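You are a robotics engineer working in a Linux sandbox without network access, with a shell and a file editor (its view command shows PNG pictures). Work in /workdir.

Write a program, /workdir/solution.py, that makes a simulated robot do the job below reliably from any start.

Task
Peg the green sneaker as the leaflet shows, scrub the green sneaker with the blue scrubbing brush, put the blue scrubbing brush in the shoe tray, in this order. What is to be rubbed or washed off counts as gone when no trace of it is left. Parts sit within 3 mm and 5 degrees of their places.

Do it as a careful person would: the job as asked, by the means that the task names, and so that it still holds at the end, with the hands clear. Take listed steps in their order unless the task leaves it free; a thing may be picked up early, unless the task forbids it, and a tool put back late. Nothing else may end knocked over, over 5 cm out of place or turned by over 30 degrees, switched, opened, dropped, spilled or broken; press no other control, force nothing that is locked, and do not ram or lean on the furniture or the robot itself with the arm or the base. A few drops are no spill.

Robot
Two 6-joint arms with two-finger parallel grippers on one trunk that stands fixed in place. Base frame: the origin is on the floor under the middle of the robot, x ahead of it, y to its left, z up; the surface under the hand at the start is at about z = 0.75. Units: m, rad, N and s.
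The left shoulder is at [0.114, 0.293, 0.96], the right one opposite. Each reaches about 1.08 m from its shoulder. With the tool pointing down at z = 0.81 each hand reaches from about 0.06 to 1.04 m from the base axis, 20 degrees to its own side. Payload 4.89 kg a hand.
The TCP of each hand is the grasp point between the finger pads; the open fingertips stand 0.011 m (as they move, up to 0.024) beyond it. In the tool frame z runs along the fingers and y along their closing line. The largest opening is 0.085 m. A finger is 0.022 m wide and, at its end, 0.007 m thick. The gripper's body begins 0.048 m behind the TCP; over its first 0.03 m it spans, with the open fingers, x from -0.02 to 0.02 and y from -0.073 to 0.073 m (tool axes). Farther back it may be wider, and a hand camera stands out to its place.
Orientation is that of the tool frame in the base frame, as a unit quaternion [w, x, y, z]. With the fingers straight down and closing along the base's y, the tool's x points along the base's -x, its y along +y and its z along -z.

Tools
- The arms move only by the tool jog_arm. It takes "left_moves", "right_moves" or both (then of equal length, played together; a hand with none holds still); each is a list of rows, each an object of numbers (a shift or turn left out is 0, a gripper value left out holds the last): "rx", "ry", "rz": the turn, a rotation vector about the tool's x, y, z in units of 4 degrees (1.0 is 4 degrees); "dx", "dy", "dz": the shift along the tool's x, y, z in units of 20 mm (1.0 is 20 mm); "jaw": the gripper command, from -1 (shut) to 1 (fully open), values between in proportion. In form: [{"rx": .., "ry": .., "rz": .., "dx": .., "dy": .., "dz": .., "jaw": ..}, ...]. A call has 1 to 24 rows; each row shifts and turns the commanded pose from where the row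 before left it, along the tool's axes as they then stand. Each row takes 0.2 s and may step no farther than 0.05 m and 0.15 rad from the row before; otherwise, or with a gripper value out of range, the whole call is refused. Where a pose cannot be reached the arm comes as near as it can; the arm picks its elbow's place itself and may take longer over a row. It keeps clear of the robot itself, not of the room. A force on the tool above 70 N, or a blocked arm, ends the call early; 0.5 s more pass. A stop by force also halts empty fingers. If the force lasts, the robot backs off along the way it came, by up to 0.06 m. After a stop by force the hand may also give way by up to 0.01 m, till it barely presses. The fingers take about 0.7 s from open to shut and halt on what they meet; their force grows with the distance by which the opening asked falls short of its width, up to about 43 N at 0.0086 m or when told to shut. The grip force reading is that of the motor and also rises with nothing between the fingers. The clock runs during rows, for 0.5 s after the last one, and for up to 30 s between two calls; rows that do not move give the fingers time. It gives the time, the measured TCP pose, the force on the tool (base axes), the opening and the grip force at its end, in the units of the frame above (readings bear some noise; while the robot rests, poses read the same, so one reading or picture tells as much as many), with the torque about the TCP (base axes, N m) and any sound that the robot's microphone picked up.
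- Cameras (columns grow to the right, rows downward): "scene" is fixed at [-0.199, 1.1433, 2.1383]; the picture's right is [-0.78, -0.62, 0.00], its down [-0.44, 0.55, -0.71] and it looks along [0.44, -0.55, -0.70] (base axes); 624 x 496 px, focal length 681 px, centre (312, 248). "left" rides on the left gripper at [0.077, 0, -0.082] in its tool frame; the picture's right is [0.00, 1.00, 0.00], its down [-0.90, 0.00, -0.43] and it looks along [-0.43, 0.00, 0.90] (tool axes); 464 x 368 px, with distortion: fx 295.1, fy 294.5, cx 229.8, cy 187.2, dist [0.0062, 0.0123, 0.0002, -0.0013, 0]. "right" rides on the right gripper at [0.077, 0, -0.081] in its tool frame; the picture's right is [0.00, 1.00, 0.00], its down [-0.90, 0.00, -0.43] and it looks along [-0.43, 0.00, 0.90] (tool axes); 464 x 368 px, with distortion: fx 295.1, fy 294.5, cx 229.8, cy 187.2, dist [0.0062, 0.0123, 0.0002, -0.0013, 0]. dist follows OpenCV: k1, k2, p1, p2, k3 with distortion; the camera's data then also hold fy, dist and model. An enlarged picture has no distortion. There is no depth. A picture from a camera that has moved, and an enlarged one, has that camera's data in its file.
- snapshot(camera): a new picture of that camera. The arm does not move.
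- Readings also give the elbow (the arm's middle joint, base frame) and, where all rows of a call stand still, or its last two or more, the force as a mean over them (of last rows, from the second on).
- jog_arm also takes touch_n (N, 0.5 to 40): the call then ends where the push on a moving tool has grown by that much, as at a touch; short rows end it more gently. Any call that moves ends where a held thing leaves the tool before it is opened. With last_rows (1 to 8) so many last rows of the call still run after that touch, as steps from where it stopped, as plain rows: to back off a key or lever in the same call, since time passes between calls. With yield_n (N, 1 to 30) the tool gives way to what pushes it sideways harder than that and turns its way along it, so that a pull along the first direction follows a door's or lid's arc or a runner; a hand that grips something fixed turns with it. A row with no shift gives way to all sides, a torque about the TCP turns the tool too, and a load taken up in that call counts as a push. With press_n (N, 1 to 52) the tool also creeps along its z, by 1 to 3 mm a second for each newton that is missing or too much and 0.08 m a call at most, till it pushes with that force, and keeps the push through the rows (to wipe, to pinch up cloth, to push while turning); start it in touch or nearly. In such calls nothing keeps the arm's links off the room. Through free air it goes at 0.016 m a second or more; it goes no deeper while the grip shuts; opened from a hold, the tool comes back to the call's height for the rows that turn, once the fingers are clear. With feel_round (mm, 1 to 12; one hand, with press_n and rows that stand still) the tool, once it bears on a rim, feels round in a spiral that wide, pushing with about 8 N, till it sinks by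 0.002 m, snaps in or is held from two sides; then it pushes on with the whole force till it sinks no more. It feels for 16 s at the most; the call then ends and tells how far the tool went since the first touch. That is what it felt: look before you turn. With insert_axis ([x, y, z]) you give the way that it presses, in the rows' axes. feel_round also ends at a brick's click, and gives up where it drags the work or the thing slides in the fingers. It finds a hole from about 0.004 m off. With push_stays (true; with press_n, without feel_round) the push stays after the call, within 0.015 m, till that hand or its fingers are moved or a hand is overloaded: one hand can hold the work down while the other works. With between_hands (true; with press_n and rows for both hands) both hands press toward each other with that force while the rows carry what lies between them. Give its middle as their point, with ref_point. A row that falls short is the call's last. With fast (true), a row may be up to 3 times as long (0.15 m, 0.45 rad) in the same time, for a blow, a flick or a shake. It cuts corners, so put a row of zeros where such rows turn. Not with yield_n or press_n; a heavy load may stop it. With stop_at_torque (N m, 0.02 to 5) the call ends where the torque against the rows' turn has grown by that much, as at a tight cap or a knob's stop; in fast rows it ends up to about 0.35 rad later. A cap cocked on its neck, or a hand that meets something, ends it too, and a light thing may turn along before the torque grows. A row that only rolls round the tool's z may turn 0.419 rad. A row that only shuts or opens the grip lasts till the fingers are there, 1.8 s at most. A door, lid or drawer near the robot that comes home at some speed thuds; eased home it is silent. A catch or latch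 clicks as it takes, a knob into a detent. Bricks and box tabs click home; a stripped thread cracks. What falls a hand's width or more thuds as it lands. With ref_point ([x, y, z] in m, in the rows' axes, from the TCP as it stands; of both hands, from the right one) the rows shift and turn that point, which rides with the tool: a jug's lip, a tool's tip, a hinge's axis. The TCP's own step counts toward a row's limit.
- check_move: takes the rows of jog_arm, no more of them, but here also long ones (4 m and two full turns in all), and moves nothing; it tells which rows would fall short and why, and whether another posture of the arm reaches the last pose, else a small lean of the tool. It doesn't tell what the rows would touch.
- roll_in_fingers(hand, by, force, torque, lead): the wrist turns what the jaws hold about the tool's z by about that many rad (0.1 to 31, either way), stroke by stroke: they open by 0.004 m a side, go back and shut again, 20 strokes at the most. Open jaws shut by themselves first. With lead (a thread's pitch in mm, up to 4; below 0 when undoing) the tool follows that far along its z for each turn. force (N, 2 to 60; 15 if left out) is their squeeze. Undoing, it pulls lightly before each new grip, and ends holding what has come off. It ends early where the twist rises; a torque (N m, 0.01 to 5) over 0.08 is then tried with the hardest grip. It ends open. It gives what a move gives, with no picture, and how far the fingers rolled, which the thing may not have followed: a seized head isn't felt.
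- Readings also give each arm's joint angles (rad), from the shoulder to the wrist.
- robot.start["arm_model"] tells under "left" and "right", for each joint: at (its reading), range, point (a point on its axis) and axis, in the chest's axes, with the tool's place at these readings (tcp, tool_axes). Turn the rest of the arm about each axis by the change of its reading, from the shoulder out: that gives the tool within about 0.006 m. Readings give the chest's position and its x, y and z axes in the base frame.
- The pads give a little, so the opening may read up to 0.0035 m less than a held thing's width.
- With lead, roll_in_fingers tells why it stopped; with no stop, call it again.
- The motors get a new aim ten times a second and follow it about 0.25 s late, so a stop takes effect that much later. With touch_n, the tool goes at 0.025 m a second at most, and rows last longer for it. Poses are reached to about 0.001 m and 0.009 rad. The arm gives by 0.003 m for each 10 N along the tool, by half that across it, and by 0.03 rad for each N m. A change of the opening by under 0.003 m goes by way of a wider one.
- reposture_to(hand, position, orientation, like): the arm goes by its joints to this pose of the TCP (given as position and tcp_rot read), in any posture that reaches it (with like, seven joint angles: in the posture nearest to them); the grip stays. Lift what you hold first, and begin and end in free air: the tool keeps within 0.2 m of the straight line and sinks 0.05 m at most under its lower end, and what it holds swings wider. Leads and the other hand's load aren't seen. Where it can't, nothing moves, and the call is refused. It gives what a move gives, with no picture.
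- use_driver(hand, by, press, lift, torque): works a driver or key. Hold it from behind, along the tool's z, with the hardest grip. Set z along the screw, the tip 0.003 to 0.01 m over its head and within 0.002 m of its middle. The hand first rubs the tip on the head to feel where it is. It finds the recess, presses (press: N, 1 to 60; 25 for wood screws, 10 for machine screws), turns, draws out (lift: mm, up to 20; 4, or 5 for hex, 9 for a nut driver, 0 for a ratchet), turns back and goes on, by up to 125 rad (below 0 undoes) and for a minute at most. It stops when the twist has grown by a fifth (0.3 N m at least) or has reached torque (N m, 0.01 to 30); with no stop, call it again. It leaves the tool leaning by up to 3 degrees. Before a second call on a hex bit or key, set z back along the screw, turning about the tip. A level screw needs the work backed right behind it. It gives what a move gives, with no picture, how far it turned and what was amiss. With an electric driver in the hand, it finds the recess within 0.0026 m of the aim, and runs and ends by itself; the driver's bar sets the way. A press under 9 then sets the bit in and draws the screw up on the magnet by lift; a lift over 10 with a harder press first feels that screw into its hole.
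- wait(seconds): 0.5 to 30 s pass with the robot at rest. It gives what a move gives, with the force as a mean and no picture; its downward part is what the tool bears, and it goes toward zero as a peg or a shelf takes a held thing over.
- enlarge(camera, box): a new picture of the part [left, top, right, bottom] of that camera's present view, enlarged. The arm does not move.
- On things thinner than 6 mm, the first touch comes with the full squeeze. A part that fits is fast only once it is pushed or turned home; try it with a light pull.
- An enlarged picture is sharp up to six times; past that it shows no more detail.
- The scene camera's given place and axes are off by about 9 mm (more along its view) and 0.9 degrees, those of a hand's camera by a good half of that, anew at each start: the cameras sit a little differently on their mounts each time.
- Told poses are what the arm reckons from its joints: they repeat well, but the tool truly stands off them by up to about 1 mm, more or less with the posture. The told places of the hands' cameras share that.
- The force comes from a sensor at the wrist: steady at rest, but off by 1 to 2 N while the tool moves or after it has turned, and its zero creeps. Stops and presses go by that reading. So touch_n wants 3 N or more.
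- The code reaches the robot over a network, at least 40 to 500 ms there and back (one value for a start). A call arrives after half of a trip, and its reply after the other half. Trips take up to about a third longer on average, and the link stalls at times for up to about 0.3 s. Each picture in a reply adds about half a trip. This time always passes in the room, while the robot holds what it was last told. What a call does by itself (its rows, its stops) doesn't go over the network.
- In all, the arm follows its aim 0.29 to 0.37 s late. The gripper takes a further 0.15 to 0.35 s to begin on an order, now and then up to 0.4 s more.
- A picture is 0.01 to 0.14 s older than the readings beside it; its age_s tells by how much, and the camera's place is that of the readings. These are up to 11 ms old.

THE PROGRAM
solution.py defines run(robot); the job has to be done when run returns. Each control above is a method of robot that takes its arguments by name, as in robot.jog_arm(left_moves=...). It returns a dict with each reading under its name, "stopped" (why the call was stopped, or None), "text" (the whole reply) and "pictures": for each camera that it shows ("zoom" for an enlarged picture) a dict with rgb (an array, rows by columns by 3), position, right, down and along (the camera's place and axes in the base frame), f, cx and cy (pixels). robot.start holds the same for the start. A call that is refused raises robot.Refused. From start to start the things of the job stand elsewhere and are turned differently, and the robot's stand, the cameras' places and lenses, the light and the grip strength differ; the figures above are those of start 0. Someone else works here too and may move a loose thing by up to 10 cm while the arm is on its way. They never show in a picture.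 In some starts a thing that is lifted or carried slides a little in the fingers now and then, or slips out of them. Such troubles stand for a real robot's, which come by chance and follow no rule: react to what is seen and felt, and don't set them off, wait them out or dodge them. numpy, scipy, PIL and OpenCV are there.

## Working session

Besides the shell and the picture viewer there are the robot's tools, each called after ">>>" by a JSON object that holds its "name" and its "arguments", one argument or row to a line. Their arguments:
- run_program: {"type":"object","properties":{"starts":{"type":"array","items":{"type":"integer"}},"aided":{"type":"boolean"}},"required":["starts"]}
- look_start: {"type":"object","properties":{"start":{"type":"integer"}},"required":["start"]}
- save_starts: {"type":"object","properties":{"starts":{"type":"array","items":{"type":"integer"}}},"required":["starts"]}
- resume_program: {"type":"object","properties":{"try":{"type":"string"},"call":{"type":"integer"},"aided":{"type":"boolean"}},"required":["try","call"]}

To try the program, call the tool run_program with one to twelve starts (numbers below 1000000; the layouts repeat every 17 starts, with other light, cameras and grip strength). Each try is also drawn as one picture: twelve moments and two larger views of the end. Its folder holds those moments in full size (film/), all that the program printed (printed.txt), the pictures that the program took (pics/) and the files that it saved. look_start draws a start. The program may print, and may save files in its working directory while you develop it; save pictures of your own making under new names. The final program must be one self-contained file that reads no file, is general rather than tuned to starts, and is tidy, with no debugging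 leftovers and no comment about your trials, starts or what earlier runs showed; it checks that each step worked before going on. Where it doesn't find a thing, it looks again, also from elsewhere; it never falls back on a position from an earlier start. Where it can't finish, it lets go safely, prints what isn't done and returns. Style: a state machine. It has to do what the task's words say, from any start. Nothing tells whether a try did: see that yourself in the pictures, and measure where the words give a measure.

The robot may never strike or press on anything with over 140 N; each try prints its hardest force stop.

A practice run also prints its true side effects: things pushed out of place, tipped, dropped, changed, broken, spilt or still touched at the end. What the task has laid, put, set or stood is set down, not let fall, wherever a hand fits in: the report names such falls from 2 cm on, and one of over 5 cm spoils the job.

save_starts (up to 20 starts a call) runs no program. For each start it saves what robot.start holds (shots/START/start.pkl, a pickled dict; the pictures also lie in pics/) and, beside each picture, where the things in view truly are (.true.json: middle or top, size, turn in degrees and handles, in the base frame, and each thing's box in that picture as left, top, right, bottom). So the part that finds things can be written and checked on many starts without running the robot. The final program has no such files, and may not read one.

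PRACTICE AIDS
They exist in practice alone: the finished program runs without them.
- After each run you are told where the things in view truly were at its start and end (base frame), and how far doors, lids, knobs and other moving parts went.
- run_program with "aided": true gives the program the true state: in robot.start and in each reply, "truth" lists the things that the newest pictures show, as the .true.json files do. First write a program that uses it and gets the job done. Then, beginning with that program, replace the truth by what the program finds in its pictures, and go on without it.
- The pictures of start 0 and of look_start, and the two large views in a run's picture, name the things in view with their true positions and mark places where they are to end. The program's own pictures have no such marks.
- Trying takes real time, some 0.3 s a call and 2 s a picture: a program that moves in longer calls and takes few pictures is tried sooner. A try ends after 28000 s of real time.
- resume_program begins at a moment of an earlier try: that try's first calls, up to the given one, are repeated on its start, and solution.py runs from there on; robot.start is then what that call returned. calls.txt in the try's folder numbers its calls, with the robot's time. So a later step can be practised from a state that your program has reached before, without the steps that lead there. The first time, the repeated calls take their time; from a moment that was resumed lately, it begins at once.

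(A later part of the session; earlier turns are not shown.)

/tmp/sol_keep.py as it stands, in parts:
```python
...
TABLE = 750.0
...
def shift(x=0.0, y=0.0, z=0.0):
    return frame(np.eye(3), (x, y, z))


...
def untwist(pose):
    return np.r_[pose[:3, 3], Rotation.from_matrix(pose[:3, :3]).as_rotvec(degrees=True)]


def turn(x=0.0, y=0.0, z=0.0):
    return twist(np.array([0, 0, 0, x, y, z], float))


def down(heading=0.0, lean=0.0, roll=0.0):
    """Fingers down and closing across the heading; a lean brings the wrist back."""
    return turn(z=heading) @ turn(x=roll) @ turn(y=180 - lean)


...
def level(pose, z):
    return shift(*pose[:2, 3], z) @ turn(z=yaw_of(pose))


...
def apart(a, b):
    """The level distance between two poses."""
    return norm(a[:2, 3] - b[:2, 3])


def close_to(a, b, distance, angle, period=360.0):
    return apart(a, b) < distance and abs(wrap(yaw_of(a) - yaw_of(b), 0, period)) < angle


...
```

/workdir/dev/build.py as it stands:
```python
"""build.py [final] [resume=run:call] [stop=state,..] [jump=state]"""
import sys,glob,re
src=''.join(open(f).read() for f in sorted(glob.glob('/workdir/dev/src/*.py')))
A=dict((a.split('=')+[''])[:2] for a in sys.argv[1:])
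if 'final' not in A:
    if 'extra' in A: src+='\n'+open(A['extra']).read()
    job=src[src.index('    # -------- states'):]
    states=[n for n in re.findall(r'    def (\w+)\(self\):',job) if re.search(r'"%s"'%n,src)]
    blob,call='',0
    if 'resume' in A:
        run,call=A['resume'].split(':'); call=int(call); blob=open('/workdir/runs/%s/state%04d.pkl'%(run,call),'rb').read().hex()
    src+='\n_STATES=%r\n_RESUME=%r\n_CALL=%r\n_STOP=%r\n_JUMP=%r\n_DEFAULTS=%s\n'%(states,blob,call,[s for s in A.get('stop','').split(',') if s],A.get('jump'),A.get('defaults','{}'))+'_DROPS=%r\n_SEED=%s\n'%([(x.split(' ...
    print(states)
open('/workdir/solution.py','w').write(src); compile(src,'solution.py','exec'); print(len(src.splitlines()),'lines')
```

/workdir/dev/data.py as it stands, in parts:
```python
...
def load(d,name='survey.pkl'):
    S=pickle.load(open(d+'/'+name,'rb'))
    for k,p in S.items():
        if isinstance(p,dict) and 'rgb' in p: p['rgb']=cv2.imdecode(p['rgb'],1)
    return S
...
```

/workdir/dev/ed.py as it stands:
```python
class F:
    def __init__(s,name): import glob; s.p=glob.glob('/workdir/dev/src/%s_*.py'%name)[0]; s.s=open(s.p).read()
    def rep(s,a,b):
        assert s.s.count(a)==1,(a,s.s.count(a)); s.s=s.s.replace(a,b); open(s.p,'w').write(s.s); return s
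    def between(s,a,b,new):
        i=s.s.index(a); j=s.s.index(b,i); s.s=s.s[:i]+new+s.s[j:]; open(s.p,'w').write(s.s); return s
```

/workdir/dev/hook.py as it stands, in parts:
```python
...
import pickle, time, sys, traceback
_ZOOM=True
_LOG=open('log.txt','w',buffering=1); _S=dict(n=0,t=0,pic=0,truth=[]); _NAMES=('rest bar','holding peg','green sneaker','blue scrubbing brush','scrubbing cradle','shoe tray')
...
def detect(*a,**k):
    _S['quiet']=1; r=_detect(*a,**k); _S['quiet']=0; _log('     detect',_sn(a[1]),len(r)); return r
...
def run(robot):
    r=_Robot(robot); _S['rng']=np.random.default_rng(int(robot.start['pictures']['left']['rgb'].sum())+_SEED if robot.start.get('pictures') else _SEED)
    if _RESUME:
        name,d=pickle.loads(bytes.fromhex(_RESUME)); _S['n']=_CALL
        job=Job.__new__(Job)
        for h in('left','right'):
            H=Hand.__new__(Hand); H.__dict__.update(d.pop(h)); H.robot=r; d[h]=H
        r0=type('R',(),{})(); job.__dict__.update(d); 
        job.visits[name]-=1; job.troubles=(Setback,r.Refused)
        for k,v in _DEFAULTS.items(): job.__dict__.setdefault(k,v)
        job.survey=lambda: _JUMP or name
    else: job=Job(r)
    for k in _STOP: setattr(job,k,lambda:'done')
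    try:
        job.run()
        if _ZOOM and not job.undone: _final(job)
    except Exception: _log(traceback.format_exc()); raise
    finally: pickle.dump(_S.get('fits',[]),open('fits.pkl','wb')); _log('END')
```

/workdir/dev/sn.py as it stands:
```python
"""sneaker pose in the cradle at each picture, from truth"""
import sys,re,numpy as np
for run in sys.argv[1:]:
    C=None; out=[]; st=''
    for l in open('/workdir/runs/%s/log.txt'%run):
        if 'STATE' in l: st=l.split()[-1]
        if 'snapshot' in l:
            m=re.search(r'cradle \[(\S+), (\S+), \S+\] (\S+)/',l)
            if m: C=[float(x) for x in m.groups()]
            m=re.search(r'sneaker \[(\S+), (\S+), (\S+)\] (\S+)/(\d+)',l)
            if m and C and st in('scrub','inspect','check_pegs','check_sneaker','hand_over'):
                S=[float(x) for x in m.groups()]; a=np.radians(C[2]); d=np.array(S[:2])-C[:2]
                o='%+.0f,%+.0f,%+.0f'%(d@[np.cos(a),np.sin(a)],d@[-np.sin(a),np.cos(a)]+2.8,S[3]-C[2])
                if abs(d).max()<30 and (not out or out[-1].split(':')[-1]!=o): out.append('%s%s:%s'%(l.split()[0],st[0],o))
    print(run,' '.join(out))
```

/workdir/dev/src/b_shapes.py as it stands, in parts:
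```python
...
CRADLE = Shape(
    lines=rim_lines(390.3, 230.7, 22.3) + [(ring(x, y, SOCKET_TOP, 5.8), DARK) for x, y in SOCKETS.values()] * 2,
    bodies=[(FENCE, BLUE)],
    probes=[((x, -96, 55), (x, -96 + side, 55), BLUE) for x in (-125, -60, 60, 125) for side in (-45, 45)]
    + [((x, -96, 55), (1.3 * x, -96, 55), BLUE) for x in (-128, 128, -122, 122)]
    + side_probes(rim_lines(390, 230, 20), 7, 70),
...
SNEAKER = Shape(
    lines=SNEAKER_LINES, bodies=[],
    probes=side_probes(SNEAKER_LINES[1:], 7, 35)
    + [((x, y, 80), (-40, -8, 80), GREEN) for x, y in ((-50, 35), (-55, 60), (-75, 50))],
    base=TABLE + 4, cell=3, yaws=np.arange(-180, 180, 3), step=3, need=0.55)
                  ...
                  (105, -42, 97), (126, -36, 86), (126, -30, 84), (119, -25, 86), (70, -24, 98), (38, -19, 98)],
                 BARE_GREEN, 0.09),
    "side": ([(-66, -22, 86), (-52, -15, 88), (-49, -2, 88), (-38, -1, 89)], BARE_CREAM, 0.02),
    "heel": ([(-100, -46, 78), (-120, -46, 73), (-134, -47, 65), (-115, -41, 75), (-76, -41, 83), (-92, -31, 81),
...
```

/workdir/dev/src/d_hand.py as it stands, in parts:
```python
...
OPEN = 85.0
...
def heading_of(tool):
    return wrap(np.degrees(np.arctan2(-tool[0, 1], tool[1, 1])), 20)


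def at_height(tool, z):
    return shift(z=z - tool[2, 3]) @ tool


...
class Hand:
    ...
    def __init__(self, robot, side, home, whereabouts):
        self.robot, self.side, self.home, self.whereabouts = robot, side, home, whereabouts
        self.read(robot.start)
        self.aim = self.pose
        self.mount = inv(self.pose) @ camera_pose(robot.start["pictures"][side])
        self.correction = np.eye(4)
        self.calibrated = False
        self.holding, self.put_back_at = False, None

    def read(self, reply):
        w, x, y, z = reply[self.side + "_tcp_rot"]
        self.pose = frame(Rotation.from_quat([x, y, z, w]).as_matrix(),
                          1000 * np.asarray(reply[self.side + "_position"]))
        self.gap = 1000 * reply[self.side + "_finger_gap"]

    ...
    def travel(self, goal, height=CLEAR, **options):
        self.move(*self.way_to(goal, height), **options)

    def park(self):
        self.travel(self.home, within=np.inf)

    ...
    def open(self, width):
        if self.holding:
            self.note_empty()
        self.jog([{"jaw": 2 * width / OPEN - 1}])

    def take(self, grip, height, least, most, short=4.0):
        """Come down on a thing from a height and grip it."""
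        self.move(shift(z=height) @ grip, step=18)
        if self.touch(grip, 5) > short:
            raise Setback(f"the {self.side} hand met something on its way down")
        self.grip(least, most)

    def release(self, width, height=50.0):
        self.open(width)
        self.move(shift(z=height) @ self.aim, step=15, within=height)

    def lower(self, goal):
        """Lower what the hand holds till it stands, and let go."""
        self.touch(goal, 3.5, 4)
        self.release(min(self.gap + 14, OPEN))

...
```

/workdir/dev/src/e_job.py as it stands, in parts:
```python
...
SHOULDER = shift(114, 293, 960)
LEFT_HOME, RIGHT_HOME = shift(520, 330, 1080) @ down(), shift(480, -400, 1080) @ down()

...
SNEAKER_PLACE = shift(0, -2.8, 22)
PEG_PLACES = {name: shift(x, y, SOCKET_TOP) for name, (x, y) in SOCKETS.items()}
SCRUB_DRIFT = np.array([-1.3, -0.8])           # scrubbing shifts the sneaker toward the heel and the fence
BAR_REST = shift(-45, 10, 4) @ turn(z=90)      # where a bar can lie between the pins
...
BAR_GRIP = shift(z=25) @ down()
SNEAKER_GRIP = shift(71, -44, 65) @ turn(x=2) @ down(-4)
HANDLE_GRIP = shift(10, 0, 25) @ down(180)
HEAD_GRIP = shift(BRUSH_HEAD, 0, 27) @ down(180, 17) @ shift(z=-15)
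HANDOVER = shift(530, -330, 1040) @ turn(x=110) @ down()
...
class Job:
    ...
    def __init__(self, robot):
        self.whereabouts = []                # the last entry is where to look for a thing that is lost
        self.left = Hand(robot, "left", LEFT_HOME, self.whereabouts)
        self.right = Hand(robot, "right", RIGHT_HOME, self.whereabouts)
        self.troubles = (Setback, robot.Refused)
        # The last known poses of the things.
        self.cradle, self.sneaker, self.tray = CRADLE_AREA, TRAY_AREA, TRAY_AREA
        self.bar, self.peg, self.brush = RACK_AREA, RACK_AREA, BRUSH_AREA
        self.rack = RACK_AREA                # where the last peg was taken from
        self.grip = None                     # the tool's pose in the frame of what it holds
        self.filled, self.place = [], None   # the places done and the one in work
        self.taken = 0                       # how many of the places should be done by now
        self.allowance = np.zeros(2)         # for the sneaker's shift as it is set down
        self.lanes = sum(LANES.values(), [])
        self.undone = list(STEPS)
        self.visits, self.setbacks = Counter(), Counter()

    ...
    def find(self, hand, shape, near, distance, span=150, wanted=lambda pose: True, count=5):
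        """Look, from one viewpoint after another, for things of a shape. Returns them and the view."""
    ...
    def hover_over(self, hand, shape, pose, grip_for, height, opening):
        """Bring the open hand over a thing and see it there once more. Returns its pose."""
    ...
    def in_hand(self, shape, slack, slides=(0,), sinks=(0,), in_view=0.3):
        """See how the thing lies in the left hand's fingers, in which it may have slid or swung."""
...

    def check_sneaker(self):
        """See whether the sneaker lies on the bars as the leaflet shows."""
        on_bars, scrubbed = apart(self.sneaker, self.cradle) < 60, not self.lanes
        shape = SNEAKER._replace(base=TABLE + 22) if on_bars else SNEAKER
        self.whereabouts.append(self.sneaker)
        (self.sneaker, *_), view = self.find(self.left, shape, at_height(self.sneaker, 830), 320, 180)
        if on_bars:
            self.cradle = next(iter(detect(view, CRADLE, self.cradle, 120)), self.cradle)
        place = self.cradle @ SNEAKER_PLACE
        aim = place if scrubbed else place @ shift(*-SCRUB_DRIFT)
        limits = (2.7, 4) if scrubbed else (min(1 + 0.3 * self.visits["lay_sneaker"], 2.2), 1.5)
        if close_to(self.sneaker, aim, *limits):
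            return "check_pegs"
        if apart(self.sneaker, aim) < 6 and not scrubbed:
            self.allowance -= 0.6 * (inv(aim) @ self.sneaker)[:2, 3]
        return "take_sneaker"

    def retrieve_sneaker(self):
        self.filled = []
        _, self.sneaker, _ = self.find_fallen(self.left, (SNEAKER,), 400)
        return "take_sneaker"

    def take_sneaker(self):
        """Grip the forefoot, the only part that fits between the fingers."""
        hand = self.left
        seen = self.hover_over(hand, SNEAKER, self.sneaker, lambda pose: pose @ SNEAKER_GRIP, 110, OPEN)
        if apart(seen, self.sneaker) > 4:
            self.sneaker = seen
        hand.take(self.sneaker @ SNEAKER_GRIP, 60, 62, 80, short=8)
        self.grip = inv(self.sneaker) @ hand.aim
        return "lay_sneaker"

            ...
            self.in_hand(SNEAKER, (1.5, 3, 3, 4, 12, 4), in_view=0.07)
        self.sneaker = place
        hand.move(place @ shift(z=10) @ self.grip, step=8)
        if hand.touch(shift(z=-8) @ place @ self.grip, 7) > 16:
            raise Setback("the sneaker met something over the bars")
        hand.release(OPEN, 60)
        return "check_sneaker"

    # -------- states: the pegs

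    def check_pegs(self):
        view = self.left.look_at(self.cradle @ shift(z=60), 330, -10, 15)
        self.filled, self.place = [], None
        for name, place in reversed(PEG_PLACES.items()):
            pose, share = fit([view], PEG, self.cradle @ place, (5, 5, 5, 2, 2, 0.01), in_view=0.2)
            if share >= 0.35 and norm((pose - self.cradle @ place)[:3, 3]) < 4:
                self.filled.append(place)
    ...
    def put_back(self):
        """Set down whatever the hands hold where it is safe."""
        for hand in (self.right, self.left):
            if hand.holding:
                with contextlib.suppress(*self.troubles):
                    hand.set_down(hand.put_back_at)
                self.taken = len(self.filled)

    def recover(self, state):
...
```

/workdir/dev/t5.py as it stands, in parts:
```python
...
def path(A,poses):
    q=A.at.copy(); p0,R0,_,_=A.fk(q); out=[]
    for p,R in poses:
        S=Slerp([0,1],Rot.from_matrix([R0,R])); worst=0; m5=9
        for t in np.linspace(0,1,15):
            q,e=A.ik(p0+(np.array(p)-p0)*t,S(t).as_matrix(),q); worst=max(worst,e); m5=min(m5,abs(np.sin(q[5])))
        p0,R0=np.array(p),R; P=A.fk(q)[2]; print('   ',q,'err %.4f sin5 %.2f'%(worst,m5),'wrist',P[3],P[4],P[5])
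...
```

View /workdir/shots/11/pics/000_scene.png

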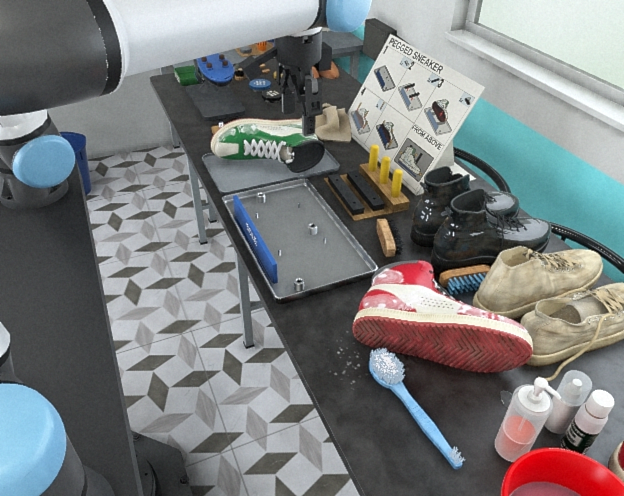

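```bash
cd /workdir/dev; python - <<'E'
exec(open('/workdir/dev/ed.py').read())
b=F('b'); b.s=b.s.replace('BARE_GREEN, 0.09','BARE_GREEN, 0.06'); b.rep('BARE_CREAM, 0.02)','BARE_CREAM, 0.012)')
e=F('e')
e.rep('shift(480, -400, 1080) @ down()','shift(430, -560, 1080) @ down()')
e.rep("SCRUB_DRIFT = np.array([-1.3, -0.8])  ","SCRUB_DRIFT = np.array([-1.4, -0.7])  ")
e.rep("""SNEAKER_GRIP = shift(71, -44, 65) @ turn(x=2) @ down(-4)
""","""SNEAKER_GRIP = shift(71, -44, 65) @ turn(x=2) @ down(-4)
SNEAKER_HELD = shift(71, -48.4, 71) @ turn(x=5, y=-1.4) @ down(-4)   # once it has settled between the pads
""")
e.between("    def check_sneaker(self):","    def retrieve_sneaker",'''    def check_sneaker(self):
        """See whether the sneaker lies on the bars as the leaflet shows."""
        on_bars = apart(self.sneaker, self.cradle) < 60
        shape = SNEAKER._replace(base=TABLE + 22) if on_bars else SNEAKER
        self.whereabouts.append(self.sneaker)
        (self.sneaker, *_), view = self.find(self.left, shape, at_height(self.sneaker, 830), 320, 180)
        if on_bars:
            self.cradle = next(iter(detect(view, CRADLE, self.cradle, 120)), self.cradle)
        aim, leeway = self.sneaker_aim(), 1.2 + 0.2 * self.visits["lay_sneaker"] if self.lanes else np.inf
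        if close_to(self.sneaker, self.cradle @ SNEAKER_PLACE, 2.5, 3.5) and close_to(self.sneaker, aim, leeway, leeway):
            return "check_pegs"
        if self.just_laid and apart(self.sneaker, aim) < 6:
            self.allowance -= 0.5 * (inv(aim) @ self.sneaker)[:2, 3]
        return "take_sneaker"

''')
print(e.s[e.s.index("    def take_sneaker"):e.s.index("    # -------- states: the pegs")])
E
```

```text
    def take_sneaker(self):
        """Grip the forefoot, the only part that fits between the fingers."""
        hand = self.left
        seen = self.hover_over(hand, SNEAKER, self.sneaker, lambda pose: pose @ SNEAKER_GRIP, 110, OPEN)
        if apart(seen, self.sneaker) > 4:
            self.sneaker = seen
        hand.take(self.sneaker @ SNEAKER_GRIP, 60, 62, 80, short=8)
        self.grip = inv(self.sneaker) @ hand.aim
        return "lay_sneaker"

    def lay_sneaker(self):
        """Swing the sneaker in line with the cradle, bring it in clear of the fence, and set it down."""
        hand, place = self.left, self.cradle @ SNEAKER_PLACE @ shift(*self.allowance - SCRUB_DRIFT)
        way = [shift(z=16) @ self.sneaker]
        if not close_to(self.sneaker, place, 10, 5):
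            way += [level(self.sneaker, TABLE + 85), place @ shift(0, 12, 60), place @ shift(0, 4, 20)]
        if not close_to(self.sneaker, place, 80, 30):
            way.insert(2, place @ shift(-150, 14, 66))
        for self.sneaker in way:
            hand.move(self.sneaker @ self.grip, step=22 if self.sneaker[2, 3] > TABLE + 60 else 9)
            self.in_hand(SNEAKER, (1.5, 3, 3, 4, 12, 4), in_view=0.07)
        self.sneaker = place
        hand.move(place @ shift(z=10) @ self.grip, step=8)
        if hand.touch(shift(z=-8) @ place @ self.grip, 7) > 16:
            raise Setback("the sneaker met something over the bars")
        hand.release(OPEN, 60)
        return "check_sneaker"
```

```bash
cd /workdir/dev; python - <<'E'
exec(open('/workdir/dev/ed.py').read())
e=F('e')
e.between("    def check_sneaker(self):","    def retrieve_sneaker",'''    def check_sneaker(self):
        """See whether the sneaker lies on the bars as the leaflet shows."""
        on_bars, expected = apart(self.sneaker, self.cradle) < 60, inv(self.cradle) @ self.sneaker
        shape = SNEAKER._replace(base=TABLE + 22) if on_bars else SNEAKER
        self.whereabouts.append(self.sneaker)
        (self.sneaker, *_), view = self.find(self.left, shape, at_height(self.sneaker, 830), 320, 180)
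        if on_bars:
            self.cradle = next(iter(detect(view, CRADLE, self.cradle, 120)), self.cradle)
        seen = inv(self.cradle) @ self.sneaker
        leeway = 1.3 + 0.2 * self.visits["lay_sneaker"] if self.lanes else 4
        if close_to(seen, SNEAKER_PLACE, 2.5, 3.5) and close_to(seen, self.sneaker_aim(), leeway, leeway):
            return "check_pegs"
        if on_bars and apart(seen, expected) < 6:
            self.allowance = (self.allowance - (seen - expected)[:2, 3]) / 2
        return "take_sneaker"

''')
e.between("    def take_sneaker(self):","        for self.sneaker in way:",'''    def take_sneaker(self):
        """Grip the forefoot, the only part that fits between the fingers."""
        hand = self.left
        seen = self.hover_over(hand, SNEAKER, self.sneaker, lambda pose: pose @ SNEAKER_GRIP, 110, OPEN)
        if apart(seen, self.sneaker) > 4:
            self.sneaker = seen
        hand.take(self.sneaker @ SNEAKER_GRIP, 60, 62, 80, short=8)
        self.grip = SNEAKER_HELD
        return "lay_sneaker"

    def lay_sneaker(self):
        """Swing the sneaker in line with the cradle, bring it in clear of the fence, and set it down."""
        hand, place = self.left, self.cradle @ self.sneaker_aim() @ shift(*self.allowance)
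        way = [shift(z=12) @ self.sneaker]
        if not close_to(self.sneaker, place, 10, 5):
            swing = heading_of(place @ self.grip) - heading_of(hand.aim)
            way += [level(self.sneaker, TABLE + 85) @ turn(z=np.copysign(angle, swing))
                    for angle in range(0, int(abs(swing)) + 1, 100)]
            if not close_to(self.sneaker, place, 80, 30):
                way.append(place @ shift(-150, 14, 66))
            way += [place @ shift(0, 12, 60), place @ shift(0, 4, 20)]
''')
e.rep('''        hand.release(OPEN, 60)
        return "check_sneaker"
''','''        hand.release(OPEN, 60)
        return "check_sneaker"

    def sneaker_aim(self):
        """Where in the cradle the sneaker should lie now, so as to end at its place."""
        return SNEAKER_PLACE @ shift(*-SCRUB_DRIFT) if self.lanes else SNEAKER_PLACE
''')
e.rep("self.in_hand(SNEAKER, (1.5, 3, 3, 4, 12, 4), in_view=0.07)","self.in_hand(SNEAKER, (2.5, 1.5, 4, 2, 12, 3), in_view=0.07)")
E
python chk.py; python build.py
```

```text
unused local step in resample
unused local tint in dot_probes
unused local z in rim_lines
unused local x in rim_lines
unused local y in rim_lines
unused local height in brush_shape
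unused local seen in find_edges
unused local pose in errors
unused local peg in pin_contrast
unused local pin in pin_contrast
unused local beside in pin_contrast
unused local x in genexpr
unused local blueness in suds_left
unused local line in blueness
unused local pose in lambda
unused local wanted in find
unused local step in mark_done
unused local known in call
unused local r0 in run
unused globals ['dot_probes', 'run', 'sys']
unused attrs ['blueness', 'call', 'chk', 'dot_probes', 'errors', 'g', 'grip_for', 'layer', 'misses', 'moved']
long []
['survey', 'check_bars', 'take_bar', 'set_bar', 'retrieve_bar', 'check_sneaker', 'retrieve_sneaker', 'take_sneaker', 'lay_sneaker', 'check_pegs', 'take_peg', 'set_peg', 'retrieve_peg', 'stand_peg', 'take_brush', 'hand_over', 'retrieve_brush', 'scrub', 'inspect', 'stow', 'check_tray']
1403 lines
```

>>> {"name": "run_program", "arguments": {
  "starts": [57,62,70,72],
  "aided": true
}}

```text
start 57: the program ran to its end; ended at 622 s after 345 calls; force stops 0; side effects: none; picture: runs/038_start57/film.png
truly, at the start (base frame, m): scrubbing cradle middle [0.615, -0.035, 0.779], turned -90.0 degrees; rest bar middle [0.771, 0.063, 0.763], turned 4.0 degrees; rest bar middle [0.825, 0.067, 0.763], turned 4.0 degrees; holding peg middle [0.873, 0.135, 0.802], turned -86.0 degrees; holding peg middle [0.877, 0.07, 0.802], turned -86.0 degrees; holding peg middle [0.881, 0.005, 0.802], turned -86.0 degrees; green sneaker middle [0.648, 0.303, 0.804], turned -2.0 degrees; blue scrubbing brush middle [0.559, -0.533, 0.765], turned -105.0 degrees; worn stud middle [0.593, 0.663, 0.91], turned -90.0 degrees; worn stud middle [0.643, 0.663, 0.91], turned -90.0 degrees; new stud middle [0.632, 0.473, 0.776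], turned -90.0 degrees; new stud middle [0.578, 0.473, 0.776], turned -90.0 degrees; new stud middle [0.632, 0.527, 0.776], turned -90.0 degrees; new stud middle [0.578, 0.527, 0.776], turned -90.0 degrees; stud block middle [0.605, 0.5, 0.759], turned -90.0 degrees; rugby boot middle [0.619, 0.742, 0.859], turned -90.0 degrees
truly, at the end (base frame, m): scrubbing cradle middle [0.615, -0.035, 0.779], turned -90.0 degrees; rest bar middle [0.614, -0.085, 0.763], turned 90.0 degrees; holding peg middle [0.66, -0.04, 0.801], turned 56.0 degrees; holding peg middle [0.559, -0.199, 0.8], turned 20.0 degrees; holding peg middle [0.593, 0.128, 0.8], turned -156.0 degrees; green sneaker middle [0.613, -0.034, 0.822], turned -91.0 degrees; blue scrubbing brush middle [0.645, 0.301, 0.767], turned 178.0 degrees; soap pump middle [0.699, -0.648, 0.912], slid to -0.0 (shut 0.0, open 0.01); pump top middle [0.698, -0.644, 0.823], turned -90.0 degrees; shoe tray middle [0.647, 0.303, 0.756], turned -92.0 degrees; worn stud middle [0.593, 0.663, 0.91], turned -90.0 degrees; soap pump bottle middle [0.698, -0.644, 0.813], turned -90.0 degrees; worn stud middle [0.643, 0.663, 0.91], turned -90.0 degrees; right red sneaker middle [0.735, -0.396, 0.801], turned -41.0 degrees; red water dipper middle [0.609, -0.848, 0.812], turned -114.0 degrees; white cleaner spray button middle [0.792, -0.639, 0.856], slid to -0.0 (shut 0.0, open 0.004)
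truly, parts that move: soap pump slides from 0 (shut) to 10 (open) mm: -0 at the start, -0 to -0 on the way, -0 at the end; white cleaner spray button slides from 0 (shut) to 4 (open) mm: -0 at the start, -0 to -0 on the way, -0 at the end
The job is done.

start 62: the program ran to its end; ended at 583 s after 348 calls; force stops 0; side effects: none; picture: runs/038_start62/film.png
truly, at the start (base frame, m): scrubbing cradle middle [0.588, 0.075, 0.779], turned -90.0 degrees; rest bar middle [0.769, 0.173, 0.763], turned -3.0 degrees; rest bar middle [0.823, 0.17, 0.763], turned -3.0 degrees; holding peg middle [0.878, 0.232, 0.802], turned -93.0 degrees; holding peg middle [0.875, 0.167, 0.802], turned -93.0 degrees; holding peg middle [0.871, 0.102, 0.802], turned -93.0 degrees; green sneaker middle [0.651, 0.402, 0.804], turned 180.0 degrees; blue scrubbing brush middle [0.595, -0.424, 0.765], turned -86.0 degrees; shoe tray top [0.651, 0.402, 0.754], turned 90.0 degrees; worn stud middle [0.593, 0.763, 0.91], turned -90.0 degrees; worn stud middle [0.643, 0.763, 0.91], turned -90.0 degrees; new stud middle [0.578, 0.573, 0.776], turned -90.0 degrees; worn stud middle [0.648, 0.819, 0.91], turned -90.0 degrees; new stud middle [0.578, 0.627, 0.776], turned -90.0 degrees; new stud middle [0.632, 0.573, 0.776], turned -90.0 degrees; new stud middle [0.632, 0.627, 0.776], turned -90.0 degrees
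truly, at the end (base frame, m): scrubbing cradle middle [0.588, 0.075, 0.779], turned -90.0 degrees; rest bar middle [0.588, 0.024, 0.763], turned 89.0 degrees; holding peg middle [0.633, 0.071, 0.801], turned 41.0 degrees; holding peg middle [0.533, -0.089, 0.8], turned 6.0 degrees; green sneaker middle [0.585, 0.075, 0.822], turned -91.0 degrees; soap pump middle [0.699, -0.548, 0.912], slid to -0.0 (shut 0.0, open 0.01); pump top middle [0.698, -0.544, 0.823], turned -90.0 degrees; red water dipper middle [0.604, -0.746, 0.812], turned -119.0 degrees; soap pump bottle middle [0.698, -0.544, 0.813], turned -90.0 degrees; white spray cap middle [0.789, -0.582, 0.867], turned -102.0 degrees; white cleaner spray button middle [0.792, -0.539, 0.856], slid to -0.0 (shut 0.0, open 0.004); clear spray cap middle [0.792, -0.539, 0.848], turned -90.0 degrees
truly, parts that move: soap pump slides from 0 (shut) to 10 (open) mm: -0 at the start, -0 to -0 on the way, -0 at the end; white cleaner spray button slides from 0 (shut) to 4 (open) mm: -0 at the start, -0 to -0 on the way, -0 at the end
The job is done.

start 70: the program ran to its end; ended at 708 s after 348 calls; force stops 0; side effects: none; picture: runs/038_start70/film.png
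truly, at the start (base frame, m): scrubbing cradle middle [0.656, -0.026, 0.779], turned -92.0 degrees; rest bar middle [0.831, 0.07, 0.763], turned 0.0 degrees; rest bar middle [0.885, 0.07, 0.763], turned 0.0 degrees; holding peg middle [0.937, 0.135, 0.802], turned -90.0 degrees; holding peg middle [0.937, 0.07, 0.802], turned -90.0 degrees; holding peg middle [0.937, 0.005, 0.802], turned -90.0 degrees; green sneaker middle [0.71, 0.296, 0.804], turned 0.0 degrees; blue scrubbing brush middle [0.609, -0.554, 0.765], turned -101.0 degrees; black-bristled shoe brush middle [0.831, -0.131, 0.768], turned -108.0 degrees
truly, at the end (base frame, m): scrubbing cradle middle [0.656, -0.026, 0.779], turned -92.0 degrees; rest bar middle [0.654, -0.077, 0.763], turned 88.0 degrees; holding peg middle [0.701, -0.032, 0.801], turned 49.0 degrees; holding peg middle [0.596, -0.187, 0.8], turned 13.0 degrees; holding peg middle [0.638, 0.138, 0.8], turned -163.0 degrees; green sneaker middle [0.652, -0.026, 0.822], turned -92.0 degrees; blue scrubbing brush middle [0.706, 0.294, 0.767], turned 180.0 degrees; shoe tray top [0.709, 0.297, 0.754], turned -90.0 degrees; soap pump middle [0.749, -0.648, 0.912], slid to -0.0 (shut 0.0, open 0.01); shoe tray middle [0.709, 0.297, 0.756], turned -90.0 degrees; stud block middle [0.655, 0.5, 0.759], turned -90.0 degrees; pump top middle [0.748, -0.644, 0.823], turned -90.0 degrees; worn stud middle [0.643, 0.663, 0.91], turned -90.0 degrees; red water dipper middle [0.631, -0.805, 0.812], turned -125.0 degrees; worn stud middle [0.693, 0.663, 0.91], turned -90.0 degrees; soap pump bottle middle [0.748, -0.644, 0.813], turned -90.0 degrees
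truly, parts that move: soap pump slides from 0 (shut) to 10 (open) mm: -0 at the start, -0 to -0 on the way, -0 at the end
The job is done.

start 72: the program ran to its end; ended at 590 s after 348 calls; force stops 0; side effects: none; picture: runs/038_start72/film.png
truly, at the start (base frame, m): scrubbing cradle middle [0.565, 0.015, 0.779], turned -90.0 degrees; rest bar middle [0.729, 0.118, 0.763], turned 0.0 degrees; rest bar middle [0.783, 0.118, 0.763], turned 0.0 degrees; holding peg middle [0.835, 0.183, 0.802], turned -90.0 degrees; holding peg middle [0.835, 0.118, 0.802], turned -90.0 degrees; holding peg middle [0.836, 0.053, 0.802], turned -90.0 degrees; green sneaker middle [0.593, 0.353, 0.804], turned 2.0 degrees; blue scrubbing brush middle [0.523, -0.496, 0.765], turned -111.0 degrees; shoe tray middle [0.593, 0.352, 0.756], turned -88.0 degrees; new stud middle [0.582, 0.523, 0.776], turned -90.0 degrees; new stud middle [0.528, 0.523, 0.776], turned -90.0 degrees; new stud middle [0.582, 0.577, 0.776], turned -90.0 degrees; new stud middle [0.528, 0.577, 0.776], turned -90.0 degrees; stud block middle [0.555, 0.55, 0.759], turned -90.0 degrees
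truly, at the end (base frame, m): scrubbing cradle middle [0.565, 0.015, 0.779], turned -90.0 degrees; rest bar middle [0.564, -0.036, 0.763], turned 89.0 degrees; holding peg middle [0.61, 0.01, 0.801], turned 49.0 degrees; holding peg middle [0.51, -0.149, 0.8], turned 13.0 degrees; green sneaker middle [0.561, 0.016, 0.822], turned -90.0 degrees; blue scrubbing brush middle [0.59, 0.353, 0.767], turned -178.0 degrees; shoe tray top [0.592, 0.354, 0.754], turned -88.0 degrees; soap pump middle [0.649, -0.598, 0.912], slid to -0.0 (shut 0.0, open 0.01); pump top middle [0.648, -0.594, 0.823], turned -90.0 degrees; shoe tray middle [0.592, 0.354, 0.756], turned -88.0 degrees; soap pump bottle middle [0.648, -0.594, 0.813], turned -90.0 degrees; red water dipper middle [0.541, -0.793, 0.812], turned -116.0 degrees; new stud middle [0.528, 0.523, 0.776], turned -90.0 degrees; new stud middle [0.582, 0.523, 0.776], turned -90.0 degrees; white spray cap middle [0.739, -0.632, 0.867], turned -102.0 degrees; white cleaner spray button middle [0.742, -0.589, 0.856], slid to -0.0 (shut 0.0, open 0.004)
truly, parts that move: soap pump slides from 0 (shut) to 10 (open) mm: -0 at the start, -0 to -0 on the way, -0 at the end; white cleaner spray button slides from 0 (shut) to 4 (open) mm: -0 at the start, -0 to -0 on the way, -0 at the end
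The job is done.
```

```bash
cd /workdir/dev; for s in 57 62 70 72; do ./st 038_start$s | tr ' ' '\n' | grep -v "^[0-9]*:\(check_\|set_\)" | tr '\n' ' '; echo; grep SUDS ../runs/038_start$s/log.txt | cut -c1-220; done; python sn.py 038_start57 038_start62 038_start70 038_start72; python om.py 038_start57 038_start62 038_start70 038_start72
```

```text
0:survey 19:take_bar 39:take_bar 51:take_bar 72:take_sneaker 78:lay_sneaker 94:take_sneaker 100:lay_sneaker 110:take_peg 135:take_peg 160:take_peg 185:take_brush 205:hand_over 219:scrub 309:inspect 321:stow t=621.9 
 321  588.3      SUDS {'forefoot': 0.683, 'side': 0.322, 'heel': 0.477, 'groove': 0.508, 'collar': 0.372} (612.2 -35.5 772.3 | yaw -90.8 tilt 0.1) in cradle [-0.4 -2.4 21.8 -0.2 -0.  -0.8]
0:survey 19:take_bar 38:take_bar 50:take_bar 71:take_sneaker 77:lay_sneaker 97:take_sneaker 103:lay_sneaker 113:take_peg 138:take_peg 163:take_peg 188:take_brush 208:hand_over 222:scrub 312:inspect 324:stow t=583.2 
 324  553.1      SUDS {'forefoot': 0.389, 'side': 0.194, 'heel': 0.438, 'groove': 0.545, 'collar': 0.237} (584.7 75.2 772.4 | yaw -90.9 tilt 0.1) in cradle [ 0.2 -3.1 21.8 -0.1 -0.  -1. ]
0:survey 19:take_bar 38:take_bar 51:take_bar 72:take_sneaker 78:lay_sneaker 96:take_peg 123:take_peg 149:take_peg 174:take_brush 194:hand_over 208:scrub 298:inspect 310:stow 320:take_sneaker 326:lay_sneaker t=707.7 
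 310  637.4      SUDS {'forefoot': 0.706, 'side': 0.145, 'heel': 0.479, 'groove': 0.458, 'collar': 0.281} (651.4 -23.8 771.3 | yaw -91.5 tilt 0.2) in cradle [-2.1 -4.1 21.8 -0.2  0.1  0.3]
0:survey 21:take_bar 40:take_bar 52:take_bar 75:take_sneaker 81:lay_sneaker 97:take_sneaker 103:lay_sneaker 113:take_peg 138:take_peg 163:take_peg 188:take_brush 208:hand_over 222:scrub 312:inspect 324:stow t=590.3 
 324  558.0      SUDS {'forefoot': 0.702, 'side': 0.134, 'heel': 0.509, 'groove': 0.522, 'collar': 0.314} (560.6 16.0 772.0 | yaw -90.4 tilt 0.1) in cradle [-1.6 -4.4 22.3 -0.2  0.  -0.5]
038_start57 94c:+1,+2,+0 108c:+1,+1,-1 239s:-0,+1,-1 257s:-1,+1,-1 275s:-2,+1,-1 296s:-1,+1,-1
038_start62 97c:+1,+2,+0 111c:+1,+1,+0 230s:+1,-0,+0 242s:-0,-0,+0 260s:-0,-0,-1 266s:-1,-0,-1 284s:-2,-0,-1 291s:-1,-0,-1 307s:-0,-0,-1
038_start70 94c:+1,+1,+0 216s:+0,+1,+0 228s:-1,+1,+0 246s:-2,+1,+0 258s:-3,-0,+0 270s:-3,-0,-1 285s:-3,-1,+1 300i:-2,-1,+0 334c:+0,-1,+0
038_start72 97c:+2,+2,+0 111c:-0,+1,+0 242s:-1,+1,-1 260s:-2,+1,-1 272s:-2,-0,-1 278s:-3,-0,-1 299s:-3,-1,+0 307s:-2,-1,+0 314i:-1,-1,+0
038_start57 [(312, np.float64(0.87)), (315, np.float64(0.85)), (318, np.float64(0.8)), (321, np.float64(0.8)), (338, np.float64(0.96)), (341, np.float64(0.85)), (344, np.float64(0.86))]
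038_start62 [(315, np.float64(0.87)), (318, np.float64(0.83)), (321, np.float64(0.81)), (324, np.float64(0.81)), (341, np.float64(0.96)), (344, np.float64(0.82)), (347, np.float64(0.84))]
038_start70 [(301, np.float64(0.88)), (304, np.float64(0.85)), (307, np.float64(0.8)), (310, np.float64(0.77)), (341, np.float64(0.95)), (344, np.float64(0.85)), (347, np.float64(0.84))]
038_start72 [(315, np.float64(0.88)), (318, np.float64(0.83)), (321, np.float64(0.82)), (324, np.float64(0.79)), (341, np.float64(0.96)), (344, np.float64(0.82)), (347, np.float64(0.84))]
```

View /tmp/m.png

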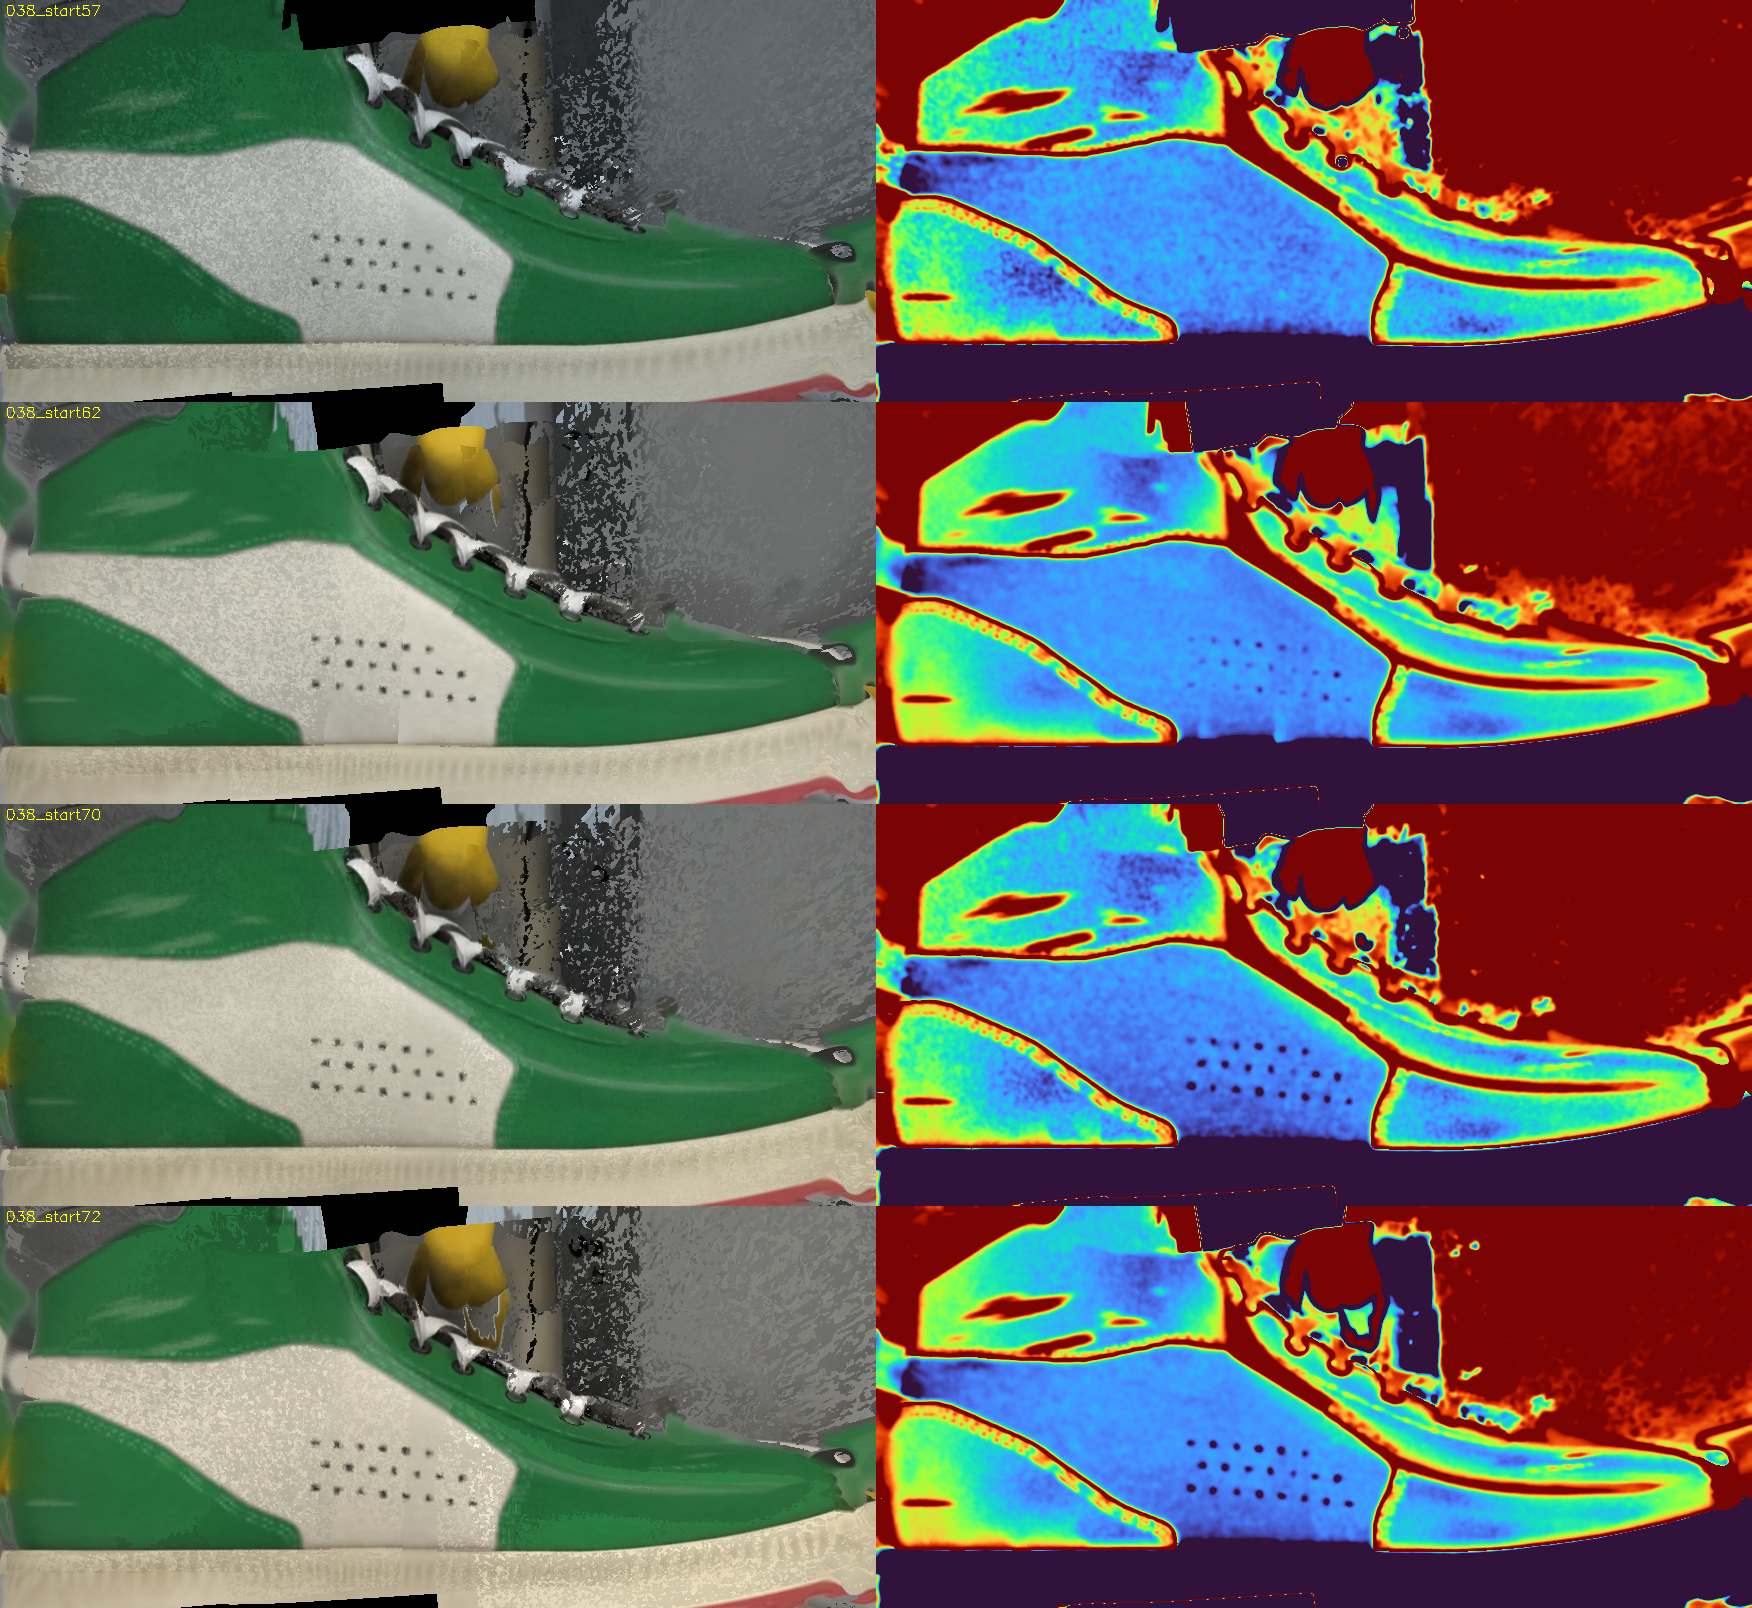

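```bash
cd /workdir/dev; cat > land.py <<'E'
from lib import *
exec(open('src/e_job.py').read())
for d in sorted(glob.glob('/workdir/runs/%s*'%sys.argv[1])):
    S=[(int(f[-8:-4]),*pickle.load(open(f,'rb'))) for f in sorted(glob.glob(d+'/state*.pkl'))]
    for i in range(1,len(S)-1):
        if S[i-1][1]=='lay_sneaker' and S[i][1]=='check_sneaker':
            a,b=S[i][2],S[i+1][2]
            print(os.path.basename(d),S[i][0],'n=%d'%(S[i][0]-S[i-1][0]),'held',untwist(a['grip']@inv(SNEAKER_HELD)).round(1),'land',untwist(inv(inv(a['cradle'])@a['sneaker'])@inv(b['cradle'])@b['sneaker'])[[0,1,5]].round(1),'at',untwist(inv(b['cradle']@SNEAKER_PLACE)@b['sneaker'])[[0,1,5]].round(1))
E
python land.py 038; cat /workdir/runs/038_start70/printed.txt
```

```text
038_start57 92 n=14 held [ 0.3  0.5 -1.1  0.2 -0.8  0.6] land [ 0.2  1.3 -0.5] at [ 1.6  2.  -0.5]
038_start57 106 n=6 held [-0.3 -0.  -0.5 -0.4  0.1  0.1] land [ 0.1  1.  -0.7] at [ 1.4  1.1 -0.7]
038_start62 95 n=18 held [-2.6  2.1  1.8  0.7  1.2 -0.4] land [-0.7  1.9 -0. ] at [ 0.7  2.6 -0. ]
038_start62 109 n=6 held [-0.2 -0.2 -1.2 -0.3 -0.9  0.2] land [-0.2  1.  -0.1] at [ 1.5  0.8 -0.1]
038_start70 92 n=14 held [ 0.2  1.1  2.4  0.8 -0.2  0.2] land [-0.5  0.5  0.3] at [0.9 1.2 0.3]
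038_start70 332 n=6 held [ 0.4 -0.6 -0.   0.2 -0.4  0.3] land [ 0.2 -0.3  0.1] at [ 0.4 -0.4  0.1]
038_start72 95 n=14 held [ 1.4 -0.1 -0.2 -0.  -1.3  0.3] land [ 1.1  0.9 -0.4] at [ 2.5  1.6 -0.4]
038_start72 109 n=6 held [ 0.7 -0.1 -1.1  0.2 -1.2  0.3] land [-0.7  0.7 -0.3] at [ 0.2  1.  -0.3]
The job is done.
```

View /workdir/runs/038_start62/film.png

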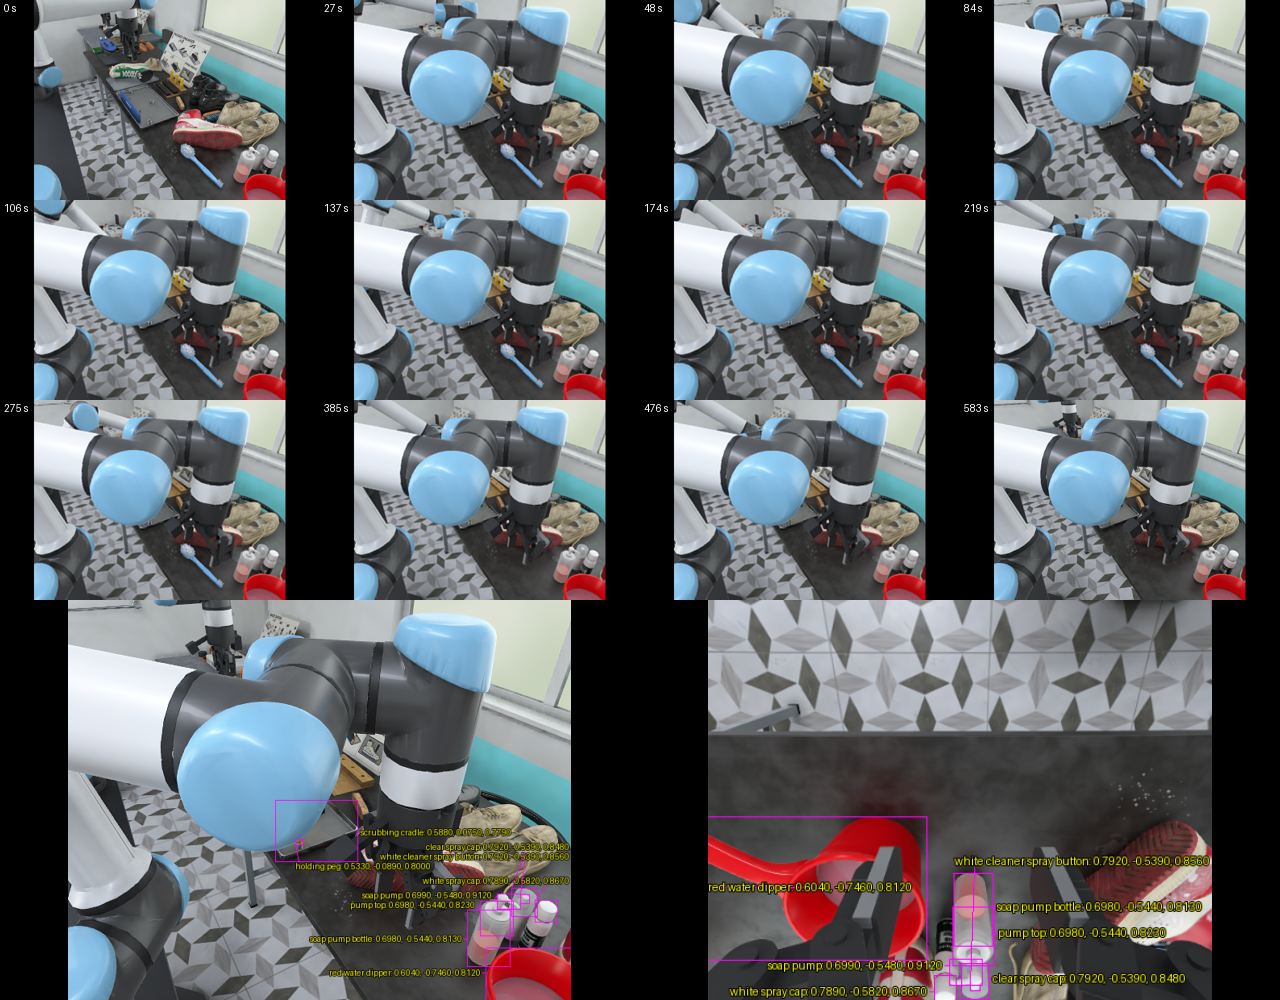

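```bash
cd /workdir/dev; python - <<'E'
exec(open('/workdir/dev/ed.py').read())
e=F('e')
e.rep("self.allowance = np.zeros(2)         # for the sneaker's shift as it is set down","self.allowance = np.array([0, -0.8])   # for the sneaker's shift as it is set down")
e.rep('''        for hand in (self.right, self.left):
            with contextlib.suppress(*self.troubles):
                if hand.holding:
                    hand.lower(at_height(hand.aim, TABLE))
                hand.park()
''','''        for hand in (self.left, self.right):
            with contextlib.suppress(*self.troubles):
                if hand.holding:
                    hand.lower(at_height(hand.aim, TABLE))
                hand.travel(hand.first_pose, within=np.inf)
''')
d=F('d'); d.rep("        self.aim = self.pose\n        self.mount","        self.aim = self.first_pose = self.pose\n        self.mount")
s=open('hook.py').read().replace('_ZOOM=True','_ZOOM=False').replace("H.robot=r; d[h]=H","H.robot=r; H.__dict__.setdefault('first_pose',H.home); H.home=dict(left=LEFT_HOME,right=RIGHT_HOME)[h]; d[h]=H"); open('hook.py','w').write(s)
E
python build.py
```

```text
['survey', 'check_bars', 'take_bar', 'set_bar', 'retrieve_bar', 'check_sneaker', 'retrieve_sneaker', 'take_sneaker', 'lay_sneaker', 'check_pegs', 'take_peg', 'set_peg', 'retrieve_peg', 'stand_peg', 'take_brush', 'hand_over', 'retrieve_brush', 'scrub', 'inspect', 'stow', 'check_tray']
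1403 lines
```

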